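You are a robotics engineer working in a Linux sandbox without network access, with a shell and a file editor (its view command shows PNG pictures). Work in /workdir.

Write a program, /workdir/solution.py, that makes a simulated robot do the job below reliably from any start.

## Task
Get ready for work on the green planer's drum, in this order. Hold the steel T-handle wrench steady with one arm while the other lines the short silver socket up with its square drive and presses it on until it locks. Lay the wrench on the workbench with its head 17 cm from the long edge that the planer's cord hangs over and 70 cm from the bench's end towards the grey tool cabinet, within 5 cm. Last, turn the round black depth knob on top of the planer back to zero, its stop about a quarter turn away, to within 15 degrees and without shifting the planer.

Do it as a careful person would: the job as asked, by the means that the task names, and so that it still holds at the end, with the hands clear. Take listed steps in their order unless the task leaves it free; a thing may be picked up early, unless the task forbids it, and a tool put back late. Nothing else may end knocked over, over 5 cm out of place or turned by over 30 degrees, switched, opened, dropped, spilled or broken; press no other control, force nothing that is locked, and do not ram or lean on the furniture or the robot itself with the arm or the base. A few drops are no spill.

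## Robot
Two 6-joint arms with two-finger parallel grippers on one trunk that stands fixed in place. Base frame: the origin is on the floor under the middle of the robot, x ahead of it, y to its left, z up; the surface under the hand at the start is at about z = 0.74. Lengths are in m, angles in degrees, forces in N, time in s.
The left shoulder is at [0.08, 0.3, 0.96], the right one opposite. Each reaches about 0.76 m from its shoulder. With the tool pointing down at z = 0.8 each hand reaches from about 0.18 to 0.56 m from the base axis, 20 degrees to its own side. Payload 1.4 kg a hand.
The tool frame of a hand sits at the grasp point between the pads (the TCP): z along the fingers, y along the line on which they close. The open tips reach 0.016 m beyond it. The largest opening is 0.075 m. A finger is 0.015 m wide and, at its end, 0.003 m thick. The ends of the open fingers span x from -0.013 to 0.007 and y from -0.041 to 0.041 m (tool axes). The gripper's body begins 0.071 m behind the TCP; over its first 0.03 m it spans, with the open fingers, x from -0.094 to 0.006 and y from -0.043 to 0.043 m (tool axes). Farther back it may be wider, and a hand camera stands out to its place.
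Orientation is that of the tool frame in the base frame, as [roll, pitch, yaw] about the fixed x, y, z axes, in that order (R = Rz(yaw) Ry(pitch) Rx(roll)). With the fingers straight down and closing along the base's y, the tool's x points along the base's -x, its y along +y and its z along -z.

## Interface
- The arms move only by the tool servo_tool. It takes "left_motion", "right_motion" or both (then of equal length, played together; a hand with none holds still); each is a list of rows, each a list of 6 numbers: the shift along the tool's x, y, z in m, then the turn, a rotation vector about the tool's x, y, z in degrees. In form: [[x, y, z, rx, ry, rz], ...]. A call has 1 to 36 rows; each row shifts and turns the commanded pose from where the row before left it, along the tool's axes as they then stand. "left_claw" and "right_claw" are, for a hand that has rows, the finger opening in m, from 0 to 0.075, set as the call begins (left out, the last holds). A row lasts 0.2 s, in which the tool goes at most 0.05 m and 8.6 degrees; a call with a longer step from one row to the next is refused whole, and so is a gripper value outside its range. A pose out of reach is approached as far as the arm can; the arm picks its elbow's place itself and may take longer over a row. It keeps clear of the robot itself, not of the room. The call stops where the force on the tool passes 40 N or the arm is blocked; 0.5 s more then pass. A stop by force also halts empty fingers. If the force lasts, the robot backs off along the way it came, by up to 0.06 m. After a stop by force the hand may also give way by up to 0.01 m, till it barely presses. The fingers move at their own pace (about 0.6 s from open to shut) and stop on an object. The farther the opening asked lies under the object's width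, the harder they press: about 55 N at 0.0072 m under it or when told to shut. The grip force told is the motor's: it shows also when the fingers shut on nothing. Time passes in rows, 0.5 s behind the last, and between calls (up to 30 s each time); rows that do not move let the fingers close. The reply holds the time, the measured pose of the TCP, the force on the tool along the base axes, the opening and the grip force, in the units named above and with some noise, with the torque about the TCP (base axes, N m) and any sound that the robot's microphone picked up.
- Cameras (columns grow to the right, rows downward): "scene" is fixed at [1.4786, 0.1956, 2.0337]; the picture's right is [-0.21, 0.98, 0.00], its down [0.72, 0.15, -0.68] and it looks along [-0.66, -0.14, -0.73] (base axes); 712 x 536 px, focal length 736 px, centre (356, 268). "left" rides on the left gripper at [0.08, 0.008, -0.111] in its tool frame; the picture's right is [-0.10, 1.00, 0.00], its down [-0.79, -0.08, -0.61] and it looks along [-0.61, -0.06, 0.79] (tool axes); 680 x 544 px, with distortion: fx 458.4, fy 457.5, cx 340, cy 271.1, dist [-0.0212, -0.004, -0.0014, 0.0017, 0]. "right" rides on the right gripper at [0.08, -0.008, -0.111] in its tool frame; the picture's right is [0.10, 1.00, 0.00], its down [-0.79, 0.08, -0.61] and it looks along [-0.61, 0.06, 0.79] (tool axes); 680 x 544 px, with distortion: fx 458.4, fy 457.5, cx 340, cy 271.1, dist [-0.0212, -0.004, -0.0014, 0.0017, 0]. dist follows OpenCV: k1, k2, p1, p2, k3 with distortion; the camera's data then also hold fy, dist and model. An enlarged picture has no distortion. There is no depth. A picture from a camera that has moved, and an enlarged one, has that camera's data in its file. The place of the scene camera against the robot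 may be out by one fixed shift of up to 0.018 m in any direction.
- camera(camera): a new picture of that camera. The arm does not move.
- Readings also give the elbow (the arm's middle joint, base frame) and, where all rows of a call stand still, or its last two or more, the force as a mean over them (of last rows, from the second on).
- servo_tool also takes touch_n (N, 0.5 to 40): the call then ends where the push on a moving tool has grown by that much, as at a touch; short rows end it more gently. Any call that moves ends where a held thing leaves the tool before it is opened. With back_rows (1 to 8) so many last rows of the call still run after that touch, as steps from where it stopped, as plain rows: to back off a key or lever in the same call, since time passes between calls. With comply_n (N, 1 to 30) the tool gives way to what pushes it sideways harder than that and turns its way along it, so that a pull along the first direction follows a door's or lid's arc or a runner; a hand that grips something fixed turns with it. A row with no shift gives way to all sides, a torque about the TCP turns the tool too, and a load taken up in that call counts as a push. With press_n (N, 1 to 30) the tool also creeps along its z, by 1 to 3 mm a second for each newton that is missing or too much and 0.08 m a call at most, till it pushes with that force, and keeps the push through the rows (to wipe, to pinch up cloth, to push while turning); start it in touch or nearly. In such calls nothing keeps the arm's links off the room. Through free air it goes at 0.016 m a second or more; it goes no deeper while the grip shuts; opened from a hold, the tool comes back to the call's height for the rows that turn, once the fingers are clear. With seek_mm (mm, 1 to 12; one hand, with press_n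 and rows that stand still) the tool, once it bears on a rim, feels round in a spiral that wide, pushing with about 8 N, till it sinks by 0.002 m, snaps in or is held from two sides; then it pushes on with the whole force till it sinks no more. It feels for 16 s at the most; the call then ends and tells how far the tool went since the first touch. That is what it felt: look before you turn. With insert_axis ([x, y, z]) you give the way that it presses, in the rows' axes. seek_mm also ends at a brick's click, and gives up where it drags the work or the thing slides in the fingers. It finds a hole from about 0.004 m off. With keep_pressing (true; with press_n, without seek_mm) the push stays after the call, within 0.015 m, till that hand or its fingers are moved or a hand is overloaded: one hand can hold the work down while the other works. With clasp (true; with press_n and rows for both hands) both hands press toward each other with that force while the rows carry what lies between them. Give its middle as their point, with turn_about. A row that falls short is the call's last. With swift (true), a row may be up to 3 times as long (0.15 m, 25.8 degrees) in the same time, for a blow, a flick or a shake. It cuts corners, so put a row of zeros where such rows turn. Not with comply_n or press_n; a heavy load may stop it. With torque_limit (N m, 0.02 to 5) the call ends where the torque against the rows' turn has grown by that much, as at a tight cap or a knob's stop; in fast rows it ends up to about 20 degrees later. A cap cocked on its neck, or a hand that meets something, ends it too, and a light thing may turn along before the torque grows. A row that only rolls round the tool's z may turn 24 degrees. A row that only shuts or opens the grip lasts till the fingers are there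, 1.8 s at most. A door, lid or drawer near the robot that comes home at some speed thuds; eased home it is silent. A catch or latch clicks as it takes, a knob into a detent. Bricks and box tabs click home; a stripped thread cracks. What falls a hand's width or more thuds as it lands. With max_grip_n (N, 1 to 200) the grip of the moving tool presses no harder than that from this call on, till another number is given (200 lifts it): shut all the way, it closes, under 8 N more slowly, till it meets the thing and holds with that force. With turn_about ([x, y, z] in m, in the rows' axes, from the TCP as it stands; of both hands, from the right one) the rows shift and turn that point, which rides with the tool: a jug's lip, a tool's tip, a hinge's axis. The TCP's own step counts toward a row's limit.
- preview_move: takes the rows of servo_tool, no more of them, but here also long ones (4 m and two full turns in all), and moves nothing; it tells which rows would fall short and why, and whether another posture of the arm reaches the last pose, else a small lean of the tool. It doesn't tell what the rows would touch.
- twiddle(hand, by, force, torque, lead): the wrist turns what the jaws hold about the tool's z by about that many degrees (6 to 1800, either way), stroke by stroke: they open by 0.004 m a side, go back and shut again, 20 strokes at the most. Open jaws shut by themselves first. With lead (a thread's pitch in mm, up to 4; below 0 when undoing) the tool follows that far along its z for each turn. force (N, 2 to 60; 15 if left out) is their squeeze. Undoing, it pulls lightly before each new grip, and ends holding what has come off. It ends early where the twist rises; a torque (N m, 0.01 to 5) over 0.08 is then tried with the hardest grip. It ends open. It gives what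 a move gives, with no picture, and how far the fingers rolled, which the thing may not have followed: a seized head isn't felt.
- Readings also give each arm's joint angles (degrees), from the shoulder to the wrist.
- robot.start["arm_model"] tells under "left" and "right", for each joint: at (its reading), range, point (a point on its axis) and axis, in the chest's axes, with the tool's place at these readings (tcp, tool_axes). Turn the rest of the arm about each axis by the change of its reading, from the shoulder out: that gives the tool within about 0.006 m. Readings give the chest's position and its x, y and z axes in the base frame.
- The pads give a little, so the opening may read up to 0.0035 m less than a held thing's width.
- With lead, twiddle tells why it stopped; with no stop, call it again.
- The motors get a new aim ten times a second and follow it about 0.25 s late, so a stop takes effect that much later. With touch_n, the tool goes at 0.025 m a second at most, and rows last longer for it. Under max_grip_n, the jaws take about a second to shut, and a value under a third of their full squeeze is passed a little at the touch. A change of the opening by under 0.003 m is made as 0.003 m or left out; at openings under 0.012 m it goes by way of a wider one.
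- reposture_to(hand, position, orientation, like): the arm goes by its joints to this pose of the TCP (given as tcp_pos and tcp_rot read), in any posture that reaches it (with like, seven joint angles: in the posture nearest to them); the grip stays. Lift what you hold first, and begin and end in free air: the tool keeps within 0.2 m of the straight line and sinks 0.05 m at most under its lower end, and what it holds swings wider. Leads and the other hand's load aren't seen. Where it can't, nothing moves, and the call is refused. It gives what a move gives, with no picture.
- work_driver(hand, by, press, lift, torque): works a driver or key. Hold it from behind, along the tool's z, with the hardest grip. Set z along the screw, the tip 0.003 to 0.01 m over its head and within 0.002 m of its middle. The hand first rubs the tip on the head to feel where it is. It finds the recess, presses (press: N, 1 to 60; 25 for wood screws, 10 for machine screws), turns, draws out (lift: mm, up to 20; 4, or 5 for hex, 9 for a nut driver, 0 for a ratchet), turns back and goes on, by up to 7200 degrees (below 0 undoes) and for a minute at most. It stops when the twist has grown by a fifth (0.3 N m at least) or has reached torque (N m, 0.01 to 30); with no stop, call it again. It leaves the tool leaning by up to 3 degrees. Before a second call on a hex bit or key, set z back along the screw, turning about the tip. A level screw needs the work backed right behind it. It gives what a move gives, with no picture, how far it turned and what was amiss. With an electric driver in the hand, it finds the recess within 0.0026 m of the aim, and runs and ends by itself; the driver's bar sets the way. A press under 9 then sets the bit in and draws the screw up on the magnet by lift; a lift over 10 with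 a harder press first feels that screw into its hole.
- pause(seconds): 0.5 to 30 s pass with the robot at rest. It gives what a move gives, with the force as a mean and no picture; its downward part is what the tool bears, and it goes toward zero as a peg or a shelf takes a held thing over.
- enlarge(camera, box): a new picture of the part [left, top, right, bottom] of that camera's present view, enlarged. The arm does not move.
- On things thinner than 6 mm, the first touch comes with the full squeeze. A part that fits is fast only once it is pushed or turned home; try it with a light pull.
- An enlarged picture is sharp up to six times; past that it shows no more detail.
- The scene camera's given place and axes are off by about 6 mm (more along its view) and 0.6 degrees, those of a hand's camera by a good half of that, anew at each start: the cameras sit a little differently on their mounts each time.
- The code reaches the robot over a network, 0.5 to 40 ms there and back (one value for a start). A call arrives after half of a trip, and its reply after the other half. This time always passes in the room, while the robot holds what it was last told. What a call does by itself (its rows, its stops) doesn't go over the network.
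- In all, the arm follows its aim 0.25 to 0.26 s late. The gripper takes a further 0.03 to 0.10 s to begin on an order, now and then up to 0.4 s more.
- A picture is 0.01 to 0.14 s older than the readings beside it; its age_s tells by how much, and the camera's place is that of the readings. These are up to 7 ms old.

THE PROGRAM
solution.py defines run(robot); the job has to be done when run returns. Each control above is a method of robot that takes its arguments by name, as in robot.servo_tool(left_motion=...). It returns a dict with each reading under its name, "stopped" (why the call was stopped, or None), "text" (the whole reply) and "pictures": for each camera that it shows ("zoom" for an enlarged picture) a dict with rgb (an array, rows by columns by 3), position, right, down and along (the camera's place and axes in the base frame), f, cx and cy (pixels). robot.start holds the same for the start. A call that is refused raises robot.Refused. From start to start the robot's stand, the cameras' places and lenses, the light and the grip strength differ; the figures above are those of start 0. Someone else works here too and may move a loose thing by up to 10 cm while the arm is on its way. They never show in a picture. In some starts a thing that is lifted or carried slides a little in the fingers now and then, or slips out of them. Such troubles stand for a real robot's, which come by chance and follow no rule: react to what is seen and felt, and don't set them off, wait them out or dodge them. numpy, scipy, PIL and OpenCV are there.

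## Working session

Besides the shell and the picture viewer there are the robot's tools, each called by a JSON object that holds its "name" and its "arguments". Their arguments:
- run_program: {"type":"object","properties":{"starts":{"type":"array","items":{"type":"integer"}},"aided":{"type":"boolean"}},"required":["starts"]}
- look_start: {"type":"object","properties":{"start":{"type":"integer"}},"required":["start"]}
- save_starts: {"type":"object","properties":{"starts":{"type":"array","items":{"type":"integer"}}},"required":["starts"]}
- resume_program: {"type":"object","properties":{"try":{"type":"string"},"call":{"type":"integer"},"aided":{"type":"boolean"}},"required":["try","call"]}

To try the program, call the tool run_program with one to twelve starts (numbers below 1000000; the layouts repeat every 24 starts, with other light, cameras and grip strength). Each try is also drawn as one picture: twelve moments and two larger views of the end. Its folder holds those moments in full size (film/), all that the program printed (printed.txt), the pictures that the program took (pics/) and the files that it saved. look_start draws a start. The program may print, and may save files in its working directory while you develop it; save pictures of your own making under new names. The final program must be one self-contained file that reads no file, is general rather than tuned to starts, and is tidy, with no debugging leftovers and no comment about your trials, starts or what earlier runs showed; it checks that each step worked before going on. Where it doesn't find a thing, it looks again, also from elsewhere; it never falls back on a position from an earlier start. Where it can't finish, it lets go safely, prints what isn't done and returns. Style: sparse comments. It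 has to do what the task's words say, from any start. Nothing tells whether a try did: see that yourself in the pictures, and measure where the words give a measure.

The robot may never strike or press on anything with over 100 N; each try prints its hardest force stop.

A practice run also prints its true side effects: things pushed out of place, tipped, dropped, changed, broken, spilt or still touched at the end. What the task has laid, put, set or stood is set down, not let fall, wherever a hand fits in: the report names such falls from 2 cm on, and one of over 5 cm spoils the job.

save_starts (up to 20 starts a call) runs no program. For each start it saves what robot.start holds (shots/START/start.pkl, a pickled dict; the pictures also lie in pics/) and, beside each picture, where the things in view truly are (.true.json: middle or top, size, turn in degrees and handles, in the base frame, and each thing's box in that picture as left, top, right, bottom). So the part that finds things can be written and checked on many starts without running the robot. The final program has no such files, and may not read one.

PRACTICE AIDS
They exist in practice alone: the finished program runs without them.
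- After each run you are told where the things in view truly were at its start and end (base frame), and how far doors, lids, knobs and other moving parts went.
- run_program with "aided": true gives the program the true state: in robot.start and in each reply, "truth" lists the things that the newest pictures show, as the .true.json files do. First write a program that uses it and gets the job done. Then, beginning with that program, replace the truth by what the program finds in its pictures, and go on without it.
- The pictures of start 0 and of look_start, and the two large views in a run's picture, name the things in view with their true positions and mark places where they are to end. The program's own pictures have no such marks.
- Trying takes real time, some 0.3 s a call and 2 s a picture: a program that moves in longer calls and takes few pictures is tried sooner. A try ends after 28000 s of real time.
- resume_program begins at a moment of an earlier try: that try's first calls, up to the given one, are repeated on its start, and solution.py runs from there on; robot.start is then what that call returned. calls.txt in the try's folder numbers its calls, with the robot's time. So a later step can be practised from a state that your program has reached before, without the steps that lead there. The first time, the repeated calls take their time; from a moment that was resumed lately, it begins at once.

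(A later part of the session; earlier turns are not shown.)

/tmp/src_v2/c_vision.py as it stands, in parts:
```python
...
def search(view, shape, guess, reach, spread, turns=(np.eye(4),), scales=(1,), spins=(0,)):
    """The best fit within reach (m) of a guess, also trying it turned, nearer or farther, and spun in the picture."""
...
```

```bash
cd /workdir && md5sum solution.py /tmp/final_v2.py && wc -l solution.py && ls runs | tail -15 && cat runs/048_start612340/printed.txt | head -30 && cut -c1-150 runs/048_start612340/calls.txt | head -200
```

```text
b9ef896cec293b3734ebc1d4da483d8a  solution.py
b9ef896cec293b3734ebc1d4da483d8a  /tmp/final_v2.py
1475 solution.py
047_start3
047_start4
047_start5
048_start240017
048_start50402
048_start50413
048_start612340
048_start7200
048_start7201
048_start7227
048_start7228
048_start7254
048_start7257
048_start881111
048_start99980
1 0.7 s camera
2 0.9 s enlarge
3 3.8 s servo_tool
4 6.3 s servo_tool
5 6.3 s enlarge
6 9.7 s servo_tool
7 9.7 s enlarge
8 12.0 s servo_tool
9 13.9 s servo_tool
10 16.2 s servo_tool
11 20.2 s servo_tool
12 22.7 s servo_tool
13 24.6 s servo_tool
14 26.6 s servo_tool
15 28.7 s servo_tool
16 30.5 s servo_tool
17 32.2 s servo_tool
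18 33.9 s servo_tool
19 35.7 s servo_tool
20 37.4 s servo_tool
21 39.7 s servo_tool
22 39.7 s camera
23 45.9 s servo_tool
24 45.9 s enlarge
25 50.0 s servo_tool
26 50.0 s enlarge
27 50.2 s enlarge
28 50.4 s enlarge
29 50.6 s enlarge
30 50.8 s enlarge
31 50.9 s enlarge
32 51.1 s enlarge
33 51.3 s enlarge
34 51.5 s enlarge
35 54.4 s servo_tool
36 54.4 s enlarge
37 57.1 s servo_tool
38 57.1 s enlarge
39 60.3 s servo_tool
40 60.3 s enlarge
41 63.0 s servo_tool
42 63.0 s enlarge
43 66.3 s servo_tool
44 71.0 s servo_tool
45 71.0 s enlarge
46 74.4 s servo_tool
47 76.3 s servo_tool
48 76.3 s enlarge
49 78.5 s servo_tool
50 80.2 s servo_tool
51 82.5 s servo_tool
52 86.8 s servo_tool
53 86.8 s camera
54 87.0 s enlarge
55 94.2 s enlarge
56 102.7 s enlarge
57 108.3 s enlarge
58 114.6 s enlarge
59 121.6 s enlarge
60 127.4 s enlarge
61 131.6 s enlarge
62 140.7 s enlarge
63 148.6 s enlarge
64 156.4 s servo_tool
65 156.4 s enlarge
66 159.1 s servo_tool
67 159.2 s enlarge
68 162.3 s servo_tool
69 162.3 s enlarge
70 165.0 s servo_tool
71 165.0 s enlarge
72 168.4 s servo_tool
73 201.9 s servo_tool
74 201.9 s enlarge
75 206.8 s servo_tool
76 206.8 s enlarge
77 209.2 s servo_tool
78 211.1 s servo_tool
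79 213.7 s servo_tool
80 220.0 s servo_tool
81 221.9 s servo_tool
82 226.8 s servo_tool
83 228.9 s servo_tool
84 231.0 s servo_tool
85 231.0 s enlarge
86 235.0 s servo_tool
87 235.0 s enlarge
88 238.1 s servo_tool
89 238.1 s enlarge
90 243.9 s servo_tool
91 248.2 s servo_tool
92 250.5 s servo_tool
93 252.7 s servo_tool
94 254.4 s servo_tool
95 256.1 s servo_tool
96 257.8 s servo_tool
97 260.2 s servo_tool
98 265.7 s servo_tool
99 268.4 s servo_tool
100 270.5 s servo_tool
101 270.6 s enlarge
102 273.4 s servo_tool
103 273.4 s enlarge
104 276.1 s servo_tool
105 277.8 s servo_tool
106 279.4 s servo_tool
107 281.1 s servo_tool
108 283.5 s servo_tool
109 289.2 s servo_tool
110 292.8 s servo_tool
111 294.9 s servo_tool
112 297.0 s servo_tool
113 298.7 s servo_tool
114 300.4 s servo_tool
115 302.2 s servo_tool
116 303.9 s servo_tool
117 305.6 s servo_tool
118 307.3 s servo_tool
119 309.5 s servo_tool
120 311.8 s servo_tool
121 315.7 s servo_tool
122 315.7 s enlarge
123 324.0 s enlarge
124 329.8 s enlarge
125 336.1 s enlarge
126 342.2 s enlarge
127 346.6 s enlarge
128 353.6 s enlarge
129 361.8 s enlarge
130 370.0 s enlarge
131 378.7 s servo_tool
132 378.7 s enlarge
133 381.4 s servo_tool
134 381.4 s enlarge
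135 384.6 s servo_tool
136 384.6 s enlarge
137 387.3 s servo_tool
138 387.3 s enlarge
139 390.7 s servo_tool
140 410.7 s camera
141 410.8 s enlarge
142 411.0 s enlarge
143 414.6 s servo_tool
144 414.6 s enlarge
145 417.2 s servo_tool
146 417.3 s enlarge
147 419.6 s servo_tool
148 422.4 s servo_tool
149 427.5 s servo_tool
150 429.6 s servo_tool
151 431.5 s servo_tool
152 435.3 s servo_tool
153 435.3 s enlarge
154 437.6 s servo_tool
155 440.1 s servo_tool
156 445.2 s servo_tool
157 447.0 s servo_tool
158 448.9 s servo_tool
159 451.2 s servo_tool
160 454.5 s servo_tool
161 454.5 s enlarge
162 454.7 s enlarge
163 458.3 s servo_tool
164 458.3 s enlarge
165 460.8 s servo_tool
166 460.8 s enlarge
167 463.0 s servo_tool
168 464.9 s servo_tool
169 467.5 s servo_tool
170 470.6 s servo_tool
171 472.3 s servo_tool
172 474.4 s servo_tool
173 476.7 s servo_tool
174 480.1 s servo_tool
175 480.1 s enlarge
176 480.2 s enlarge
```

```bash
cd /workdir && ls runs/048_start612340 && grep -n "open(\|import \|np.load\|pickle\|truth" solution.py
```

```text
calls.txt
film
film.png
pics
printed.txt
solution.py
6:import re
7:from contextlib import suppress
8:from itertools import chain
10:import cv2
11:import numpy as np
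12:from scipy.ndimage import gaussian_filter1d, maximum_filter, uniform_filter1d
13:from scipy.spatial import ConvexHull
14:from scipy.spatial.transform import Rotation
```

View /workdir/runs/048_start612340/film.png

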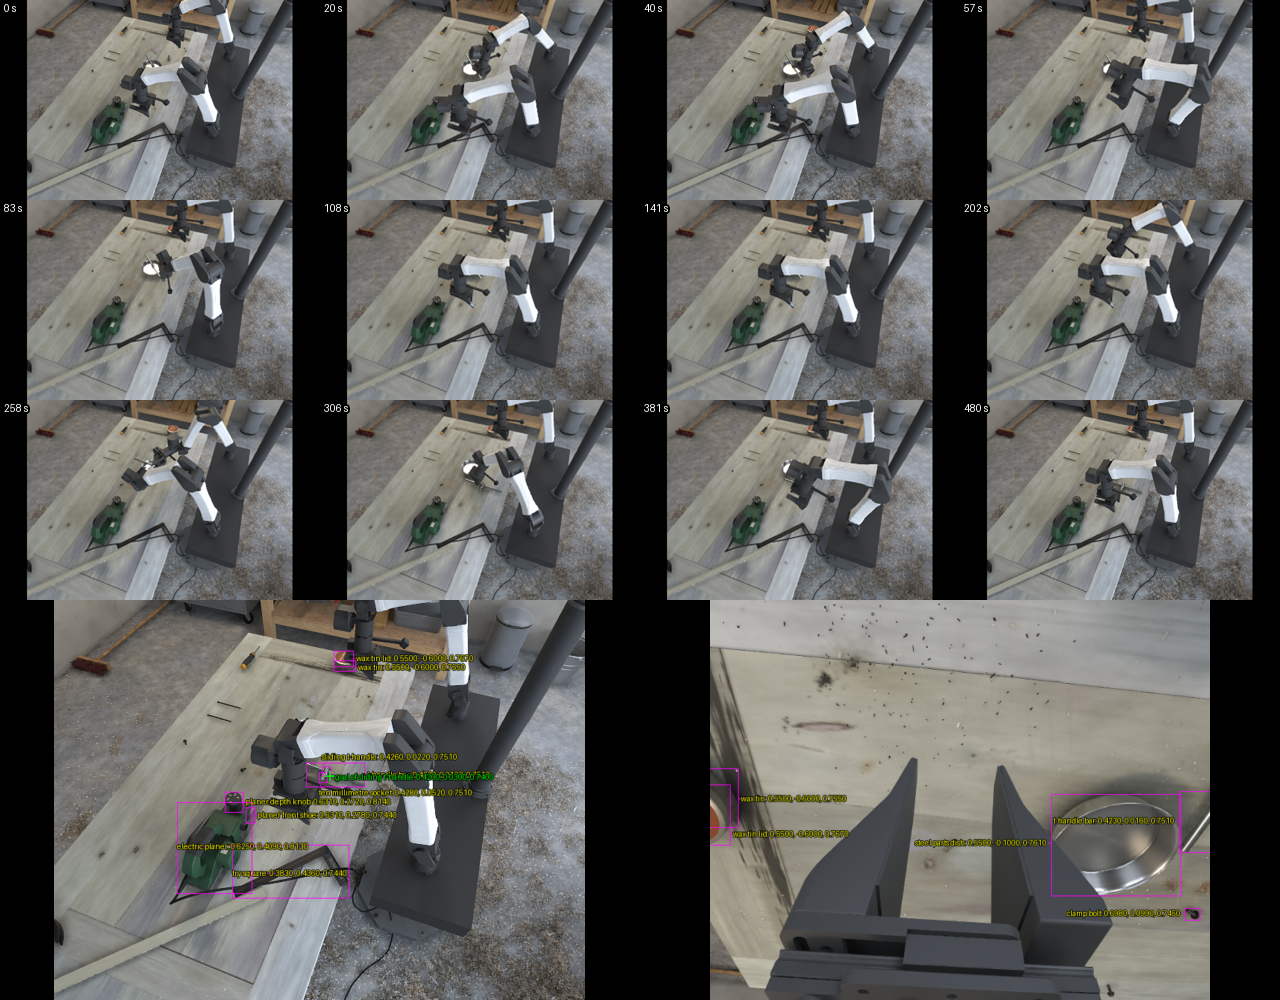

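```bash
cd /workdir && ls runs/048_start612340/pics | grep png | tr '\n' ' ' && sed -n '/^class Job/,$p' solution.py | head -520
```

```text
000_left.png 000_right.png 000_scene.png 001_scene.png 002_zoom.png 006_zoom.png 008_zoom.png 028_scene.png 031_zoom.png 033_zoom.png 034_zoom.png 035_zoom.png 036_zoom.png 037_zoom.png 038_zoom.png 040_zoom.png 041_zoom.png 042_zoom.png 044_zoom.png 047_zoom.png 049_zoom.png 052_zoom.png 056_zoom.png 060_zoom.png 066_scene.png 067_zoom.png 068_zoom.png 070_zoom.png 072_zoom.png 074_zoom.png 076_zoom.png 078_zoom.png 079_zoom.png 081_zoom.png 083_zoom.png 086_zoom.png 089_zoom.png 091_zoom.png 093_zoom.png 098_zoom.png 100_zoom.png 111_zoom.png 113_zoom.png 115_zoom.png 129_zoom.png 132_zoom.png 153_zoom.png 154_zoom.png 156_zoom.png 157_zoom.png 158_zoom.png 160_zoom.png 161_zoom.png 162_zoom.png 164_zoom.png 166_zoom.png 169_zoom.png 171_zoom.png 173_zoom.png 175_scene.png 176_zoom.png 177_zoom.png 179_zoom.png 181_zoom.png 189_zoom.png 197_zoom.png 198_zoom.png 201_zoom.png 203_zoom.png 212_zoom.png 213_zoom.png class Job(Fitter):
    def __init__(self, robot):
        super().__init__(robot)
        self.locked = self.laid = self.zeroed = False
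        self.first_heading, self.misfits = None, 0

    def get_socket(self):
        """Brings the socket into the left hand; from the right side, or fallen, it is first stood between the arms."""
        S = self.find_socket()
        for _ in range(4):
            if S[2, 2] > 0.7 and S[1, 3] > -0.06:
                return self.take_socket(S, ["left"])
            self.swing("left", shift(-0.05, 0.12, 0.04) @ self.home["left"])
            hand = self.take_socket(S, ["right"] if S[2, 2] > 0.7 else SIDE)
            place = self.stand_socket(hand)
            if self.end is None and hand == "right":
                self.survey()
            self.park(hand)
            S = self.find_socket()
            self.offsets.append((hand, place - S[:3, 3]))
        raise Trouble("the socket does not stay standing")

    def get_wrench(self):
        self.swing("left", shift(0, 0, 0.08) @ self.home["left"])
        if self.end is None:
            self.survey()
        for _ in range(4):
            W = self.find_wrench()
            if hangs(W):
                return self.take_head(W)
            self.rest_wrench(self.take_bar(W, wrench_shape(length=75)))
        raise Trouble("the wrench does not hang with its drive down")

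    def assemble(self):
        if self.holds.get("left") != "socket" or self.misfits > 1:
            self.empty_hands()
            self.misfits = 0
            self.get_socket()
        if "right" in self.held and not self.by_head("right"):
            self.rest_wrench("right")
        if "right" not in self.held:
            self.get_wrench()
        self.carry_wrench("right", FITTING, 172, 90)
        self.settle("right")
        self.misfits += 1
        self.align()
        self.join()
        self.locked, self.misfits = True, 0

    def hand_over(self):
        """The left hand leaves the socket and takes the bar, so that the lock bears no weight."""
        grip, W = bar_grip(), self.thing("right") @ self.link
        if "left" in self.held:
            self.claw("left", 0.045)
            self.forget("left")
            ways = [(shift(along * W[:3, 2]) @ self.want["left"] @ shift(0, 0, -back),)
                    for along, back in ((0.03, 0.04), (0.06, 0))]
            self.move("left", *easiest(ways, lambda T: ("left", T), rise=0))
            self.trim["left"] = np.zeros(6)
        nearer = shift(HANDING - apply(self.want["right"], self.held["right"][:3, 3]))
        self.swing("left", shift(0.04 * W[:3, 2]) @ nearer @ W @ inv(grip) @ shift(0, 0, -0.075), claw=0.03)
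        self.move("right", nearer @ self.want["right"], pace=0.7)
        W = self.thing("right") @ self.link
        self.move("left", W @ inv(grip) @ shift(0, 0, -0.05))
        shape = in_fingers(fitted_shape(75), self.held["right"], self.width("right"))
        looks = [(reach, back, (3, 3, 3), tilts((0,), (-4, 0, 4), (-4, 0, 4))) for reach, back in ((0.03, 0.02), (0.012, 0))]
        self.grasp("left", "bar", shape, W, lambda U: U @ inv(grip), looks, 0.28, (0.009, 0.015))
        self.hold("left", "wrench", grip)
        self.load["right"] = (0, np.zeros(3))
        self.follow({h: [self.want[h]] * 3 for h in SIDE})
        self.claw("right", 0.036)
        self.forget("right")
        self.move("right", self.want["right"] @ shift(0, 0, -0.07))
        self.park("right")

    def lay_wrench(self):
        if self.by_head("right"):
            self.hand_over()
        W = None if self.held else self.find_fitted()
        for tolerance in (0.02, 0.03, 0.04):
            hand = next(iter(self.held)) if self.held else self.take_bar(W, fitted_shape(75))
            roll = 84 if bar_angles(self.thing(hand))[1] < 180 else 276
            W = bar_pose(self.goal() + self.offset(hand) + 0.022 * Z, 176, roll) @ shift(0, 0, -MIDDLE)
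            self.carry_wrench(hand, W[:3, 3] + 0.045 * Z, 176, roll)
            self.set_down(hand, W @ inv(self.held[hand]), 0.026)
            self.park(hand)
            self.listen()
            if not self.locked:
                raise Trouble("the socket came loose")
            self.laid = True
            meant, W = W, self.find_fitted()
            self.offsets.append((hand, (meant - W)[:3, 3]))
            miss = np.linalg.norm((apply(W, MIDDLE * Z) - self.goal())[:2])
            self.laid = miss < tolerance
            if self.laid:
                return
        raise Trouble("the wrench does not lie in its place")

    def turn_knob(self, place, angle):
        """Turns the knob clockwise in strokes, with a grip light enough to slip at its stop."""
        def tool_for(azimuth, slant, height=0):
            return shift(place + height * Z) @ turn(Z, azimuth) @ turn(Y, 180 - slant) @ inv(PAD)

        strokes = int(angle / 52) + 1
        arc = angle / strokes
        first, slant = easiest([(a, s) for s in (25, 32, 38, 45) for a in (25, 15, 35)],
                               lambda a, s: ("left", tool_for(a, s), tool_for(a - arc, s)), rise=0.022)
        self.swing("left", tool_for(first, slant, 0.035) @ shift(0, 0, -0.04), claw=0.064)
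        for stroke in range(strokes):
            for reach, height in ((0.05, 0.022), (0.012, -0.006))[stroke > 0:]:
                seen = self.spot("left", knob_shape(), shift(place), reach, 0.3, (3, 3, 0.01), tilts((-3, 3), (-3, 3)))
                place = seen[:3, 3]
                self.move("left", tool_for(first, slant, height))
                self.settle("left")
            self.claw("left", 0, 9)
            if not 0.042 < self.width("left") < 0.051:
                raise Trouble("the knob was missed")
            self.follow({"left": [tool_for(first - t * arc, slant, -0.006) for t in eased(int(5 + arc / 3))]})
            self.claw("left", 0.064)
            self.move("left", shift(0, 0, 0.028) @ self.want["left"])
            if stroke + 1 < strokes:
                self.follow({"left": [tool_for(first - (1 - t) * arc, slant, 0.022) for t in eased(int(5 + arc / 5))]})
        self.move("left", shift(0, 0, 0.02) @ self.want["left"] @ shift(0, 0, -0.05))
        self.park("left")

    def zero_knob(self):
        """Turns until the dial no longer follows the hand: then the knob is at its stop."""
        dial = self.find_dial()
        if self.first_heading is None:
            self.first_heading = heading(dial[:3, 0])
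        turned = wrap(self.first_heading - heading(dial[:3, 0]))
        for _ in range(4):
            self.turn_knob(dial[:3, 3] + self.offset("left"), max(QUARTER + 6 - turned, 18))
            dial = self.find_dial()
            before, turned = turned, wrap(self.first_heading - heading(dial[:3, 0]))
            if abs(turned - before) < 5 and turned > QUARTER / 2:
                self.zeroed = True
                return
        raise Trouble("the knob did not come to its stop")

    def listen(self):
        """The socket's lock snaps as it takes and pops as it lets go."""
        for sound in re.findall("snap|pop", self.heard)[-1:]:
            self.locked = sound == "snap"

    def regain(self):
        """After a trouble: feels what the hands still hold, and brings them clear of each other and the bench."""
        self.upset = True
        self.take_in(self.robot.pause(seconds=1.5))
        for hand in [h for h in self.held if self.width(h) < 0.008]:
            self.forget(hand)
        self.listen()
        if self.locked and self.holds == {"left": "socket"}:
            self.hold("left", "wrench", self.held["left"] @ self.seated())
        if len(self.held) == 2 and not self.locked:
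            self.move("left", shift(0.05 * self.thing("right")[:3, 2]) @ self.want["left"], pace=0.5)
        for hand in self.free():
            if gap(self.want[hand], self.home[hand])[0] > 0.07 or self.width(hand) < 0.008:
                with suppress(Trouble):
                    self.withdraw(hand, min(max(self.width(hand) + 0.016, 0.03), OPEN))
                self.park(hand)

    def remaining(self):
        steps = ((self.locked, "pressing the socket on", self.assemble),
                 (self.laid, "laying the wrench in its place", self.lay_wrench),
                 (self.zeroed, "turning the depth knob to zero", self.zero_knob))
        return [(name, step) for done, name, step in steps if not done]


def run(robot):
    job = Job(robot)
    setbacks, troubles = 0, (Trouble, robot.Refused, ValueError)
    while job.remaining() and setbacks < TRIES:
        name, step = job.remaining()[0]
        try:
            step()
        except troubles as trouble:
            print(f"While {name}: {trouble}")
            setbacks += 1
            with suppress(*troubles):
                job.regain()
    if job.remaining():
        for _ in range(2):
            with suppress(*troubles):
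                job.empty_hands()
        print("Not done:", "; ".join(name for name, _ in job.remaining()))
```

```bash
cd /workdir && python - <<'E'
import cv2, numpy as np
p='runs/048_start612340/pics/'
names=['066_scene','067_zoom','068_zoom','070_zoom','083_zoom','086_zoom','089_zoom','091_zoom','093_zoom','098_zoom','153_zoom','164_zoom','166_zoom','169_zoom','171_zoom','173_zoom']
ims=[]
for n in names:
    im=cv2.imread(p+n+'.png'); im=cv2.resize(im,(400,320),interpolation=cv2.INTER_AREA)
    cv2.putText(im,n,(5,18),0,0.6,(0,255,255),2); ims.append(im)
cv2.imwrite('/tmp/sheet_612340.png',np.vstack([np.hstack(ims[i:i+4]) for i in range(0,16,4)]))
E
grep -n "def find_wrench" -A32 solution.py; grep -n "def find_fitted" -A25 solution.py; grep -n "def search\|def find(" -A60 solution.py | head -120
```

```text
865:    def find_wrench(self):
866-        """It hangs across the dish; after a trouble it may be rolled over, or on the bench."""
867-        def match(view):
868-            rolls = range(90, 271, 30) if self.upset else (160, 180, 200)
869-            for score, W in self.match_wrench(view, wrench_shape, RIM + 0.006, rolls):
870-                if self.upset and np.linalg.norm((W[:3, 3] - self.dish)[:2]) > DISH:
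871-                    W[:3, 3] = view.on_level(view.project(W[:3, 3]), BENCH + (TIP if hangs(W) else RADIUS))
872-                yield score, W
873-
874-        if self.upset:
875-            self.find_dish()
876-        return self.hunt("wrench", lambda: self.likely_places(dish_shape(), RIM, 4), match, 0.39)
877-
878-    def find_fitted(self):
879-        return self.hunt("wrench", lambda: [self.goal()],
880-                         lambda view: self.match_wrench(view, fitted_shape, BENCH + RADIUS, (90, 270)), 0.37)
881-
882-    def find_dish(self):
883-        shape = dish_shape()
884-        self.dish = self.hunt("dish", lambda: self.likely_places(shape, RIM, 4),
885-                              lambda view: self.sweep(view, shape, RIM), 0.3)[:3, 3]
886-
887-    def find_dial(self):
888-        """The depth knob's top, with x at its zero."""
889-        rough = self.hunt("depth knob", lambda: [planer_place(self.scene())],
890-                          lambda view: [read_dial(view, shift(view.on_level(view.size / 2, KNOB_TOP)), 0.24)], 2.0)[:3, 3]
891-        view = self.look("scene", [rough], 0.05)
892-        score, dial = read_dial(view, shift(rough), 0.02)
893-        if score < 1.7:
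894-            raise Trouble("the depth knob's dial was not seen")
895-        return dial
896-
897-    def survey(self):
878:    def find_fitted(self):
879-        return self.hunt("wrench", lambda: [self.goal()],
880-                         lambda view: self.match_wrench(view, fitted_shape, BENCH + RADIUS, (90, 270)), 0.37)
881-
882-    def find_dish(self):
883-        shape = dish_shape()
884-        self.dish = self.hunt("dish", lambda: self.likely_places(shape, RIM, 4),
885-                              lambda view: self.sweep(view, shape, RIM), 0.3)[:3, 3]
886-
887-    def find_dial(self):
888-        """The depth knob's top, with x at its zero."""
889-        rough = self.hunt("depth knob", lambda: [planer_place(self.scene())],
890-                          lambda view: [read_dial(view, shift(view.on_level(view.size / 2, KNOB_TOP)), 0.24)], 2.0)[:3, 3]
891-        view = self.look("scene", [rough], 0.05)
892-        score, dial = read_dial(view, shift(rough), 0.02)
893-        if score < 1.7:
894-            raise Trouble("the depth knob's dial was not seen")
895-        return dial
896-
897-    def survey(self):
898-        """Finds the bench's end on the right, in the scene or else with the right hand's camera."""
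899-        view = self.scene()
900-        self.end = bench_end(view, self.edge, -0.48, clear_of_arms(view, self.reply))
901-        for start, lean in ((-0.5, 0), (-0.68, -25)):
902-            if self.end is None:
903-                place = apply(self.edge, [0.04, -0.62, 0.14]) + self.offset("right")
569:def search(view, shape, guess, reach, spread, turns=(np.eye(4),), scales=(1,), spins=(0,)):
570-    """The best fit within reach (m) of a guess, also trying it turned, nearer or farther, and spun in the picture."""
571-    eye, ray = view.T[:3, 3], guess[:3, 3] - view.T[:3, 3]
572-    step = int(np.clip(0.5 * MM * view.f / np.linalg.norm(ray), 2, 6))
573-    poses = [shift(eye + s * ray) @ turn(ray, a) @ pose((guess @ T)[:3, :3]) for T in turns for s in scales for a in spins]
574-    best = Fit(guess, 0, np.zeros((6, 6)))
575-    for score, T in scan(view, shape, poses, reach, step, 3 * step, 8):
576-        fit = refine(view, shape, T, pose(guess[:3, :3], T[:3, 3]), spread, 3 * step, (step, 2, 1))
577-        fit.score = (fit.score + score) / 2
578-        best = max(best, fit, key=lambda f: f.score)
579-    return best
580-
581-
582-def polish(view, shape, T, guess, spread):
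583-    """Tries a bar's fit nearer, farther and leaning in depth, since the shine on steel makes false edges."""
584-    eye, ray = view.T[:3, 3], T[:3, 3] - view.T[:3, 3]
585-    starts = [shift(eye + s * ray) @ turn(np.cross(ray, T[:3, 0]), a) @ pose(T[:3, :3])
586-              for s in (0.95, 1, 1.05) for a in (-5, 0, 5)]
587-    fits = [refine(view, shape, U, pose(guess[:3, :3], U[:3, 3]), spread, 12, (4, 2, 1)) for U in starts]
588-    return max(fits, key=lambda f: f.score - 4 * abs((f.T - guess)[:3, 3] @ unit(ray)))
589-
590-
591-def tilts(about_x, about_y=(0,), about_z=(0,)):
592-    return [turn(X, a) @ turn(Y, b) @ turn(Z, c) for a in about_x for b in about_y for c in about_z]
593-
594-
595-# ---------------------------------------------------------------- the things
596-
597-FROM_EDGE, FROM_END, QUARTER = 0.17, 0.70, 90
598-BENCH = 0.74
599-RIM, KNOB_TOP = BENCH + 0.042, BENCH + 0.096
600-MIDDLE, SEAT, TIP = 0.007, 0.016, 0.031      # along the drive from the bar's axis: the head's middle, its shoulder, its end
601-RADIUS, BAR, DISH = 0.0108, 0.135, 0.074     # half the size of the head, of the bar and of the dish
602-LYING = 0.013                                # the height of a lying socket's mouth
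603-FINGER = np.array([(-39.4, 0, -30), (-7.6, 0, 14.8), (3, 0, 14.8), (4, 4.5, 13), (4, 8.5, -9.5), (4, 22.2, -42),
604-                   (4, 0, -42), (-8, 4.5, 13), (-39.4, 12, -30)])
605-
606-
607-def finger_shape(width):
608-    s = Shape()
609-    for side in (1, -1):
610-        corners = (FINGER + width / 2 / MM * Y) * [1, side, 1]
611-        for i in (0, 1, 3, 4):
612-            s.line(corners[i], corners[i + 1])
613-    return s
614-
615-
616-def fingers(T, width):
617-    return [hull(apply(T, (FINGER * MM + width / 2 * Y) * [1, side, 1])) for side in (1, -1)]
618-
619-
620-def socket_shape(mouth=False, held=False):
621-    """Origin in the square mouth, z towards the hex end."""
622-    s = Shape().lathe([(0, 9.85), (1, 10.78), (19.3, 10.78), (23.6, 7.68)],
623-                      [(0, 9.85), (1, 10.78), (6.03 if mouth else 7.13, 10.78)])
624-    s.lathe([(23.6, 7.68), (43.4, 7.68), (44, 7.06)], [(43.4, 7.68), (44, 7.06)], sides=not held)
625-    return s.polygon(4, 12.97, 0) if mouth else s
626-
627-
628-def wrench_shape(held=False, length=50):
629-    """Origin in the middle of the head, x along the bar, z along the drive."""
```

View /tmp/sheet_612340.png

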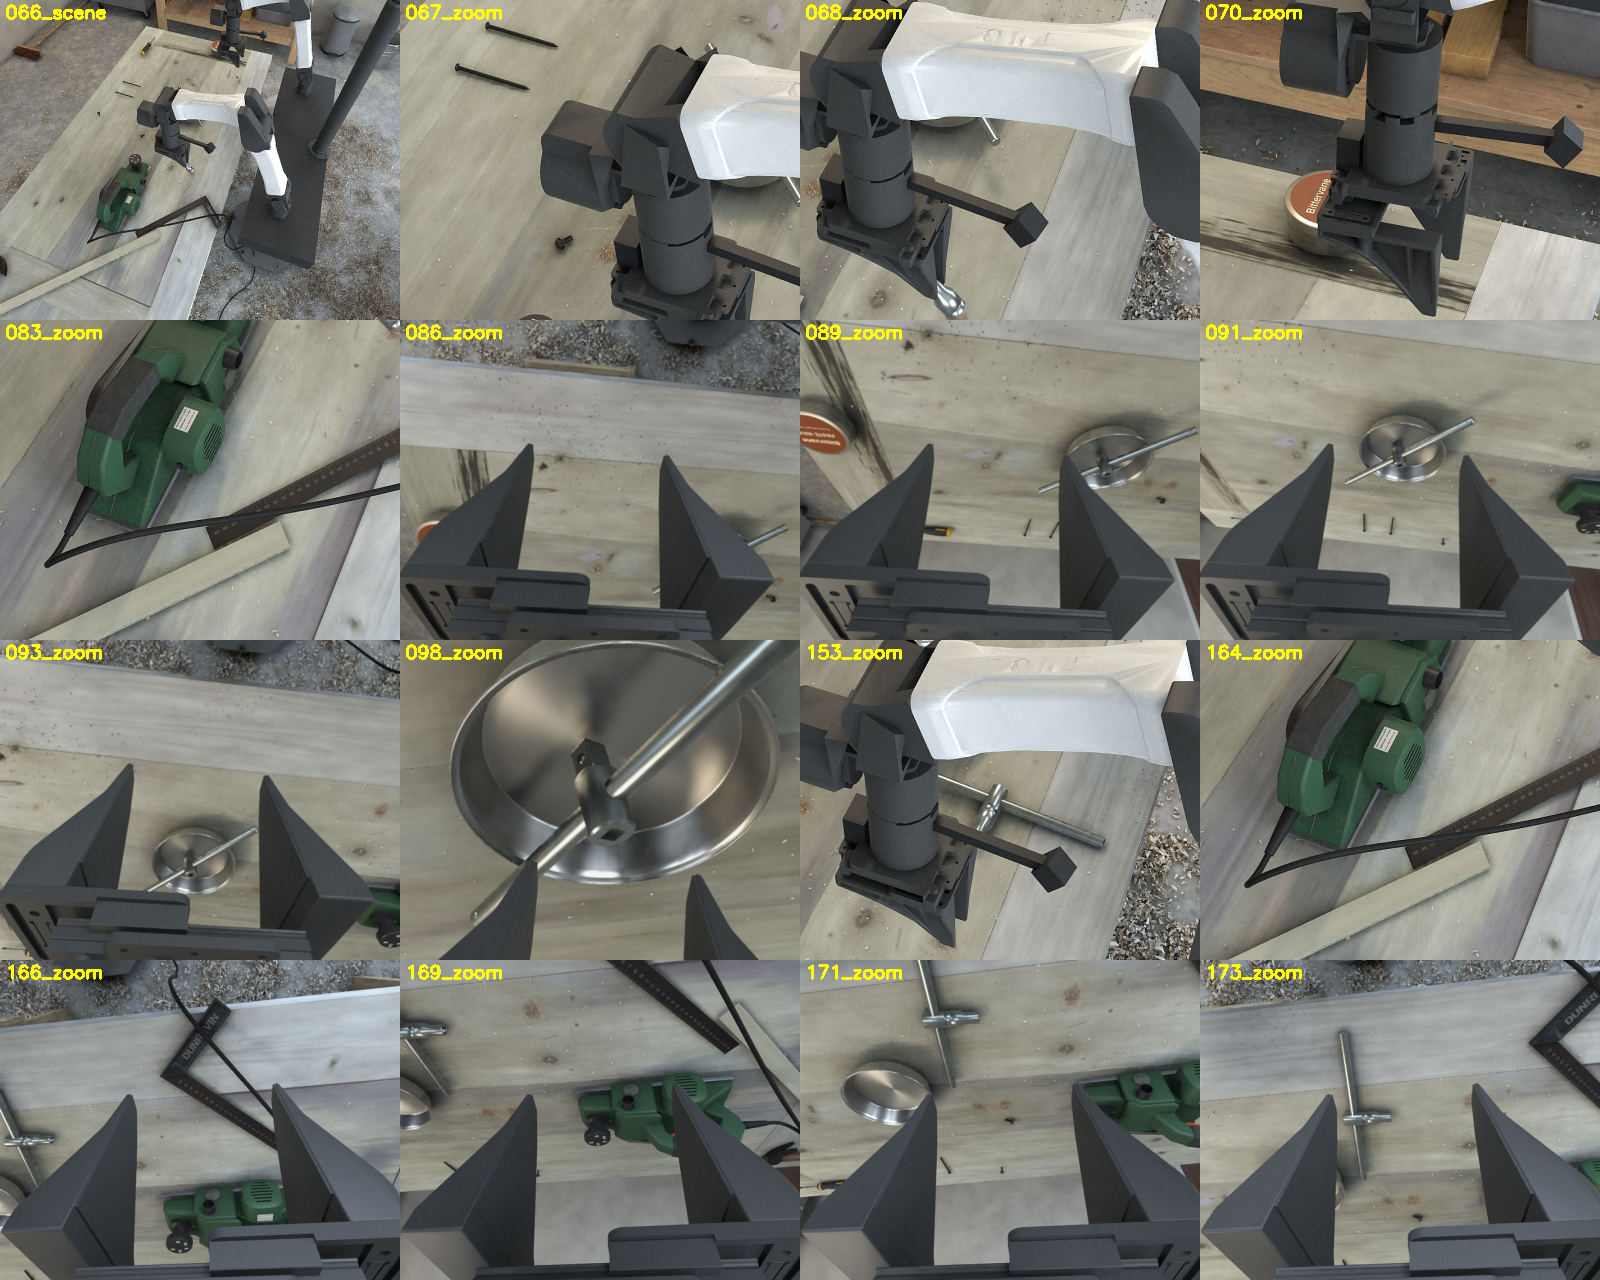

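```bash
cd /workdir && python - <<'E'
import random, os, re
used={int(re.search(r'start(\d+)',d).group(1)) for d in os.listdir('runs') if 'start' in d}
r=random.SystemRandom()
s=[]
while len(s)<12:
    n=r.randrange(1000,1000000)
    if n not in used: s.append(n)
print(s,[n%24 for n in s])
E
```

```text
[943207, 712734, 968438, 343022, 868075, 509742, 537185, 600732, 456909, 226083, 88724, 123948] [7, 6, 14, 14, 19, 6, 17, 12, 21, 3, 20, 12]
```

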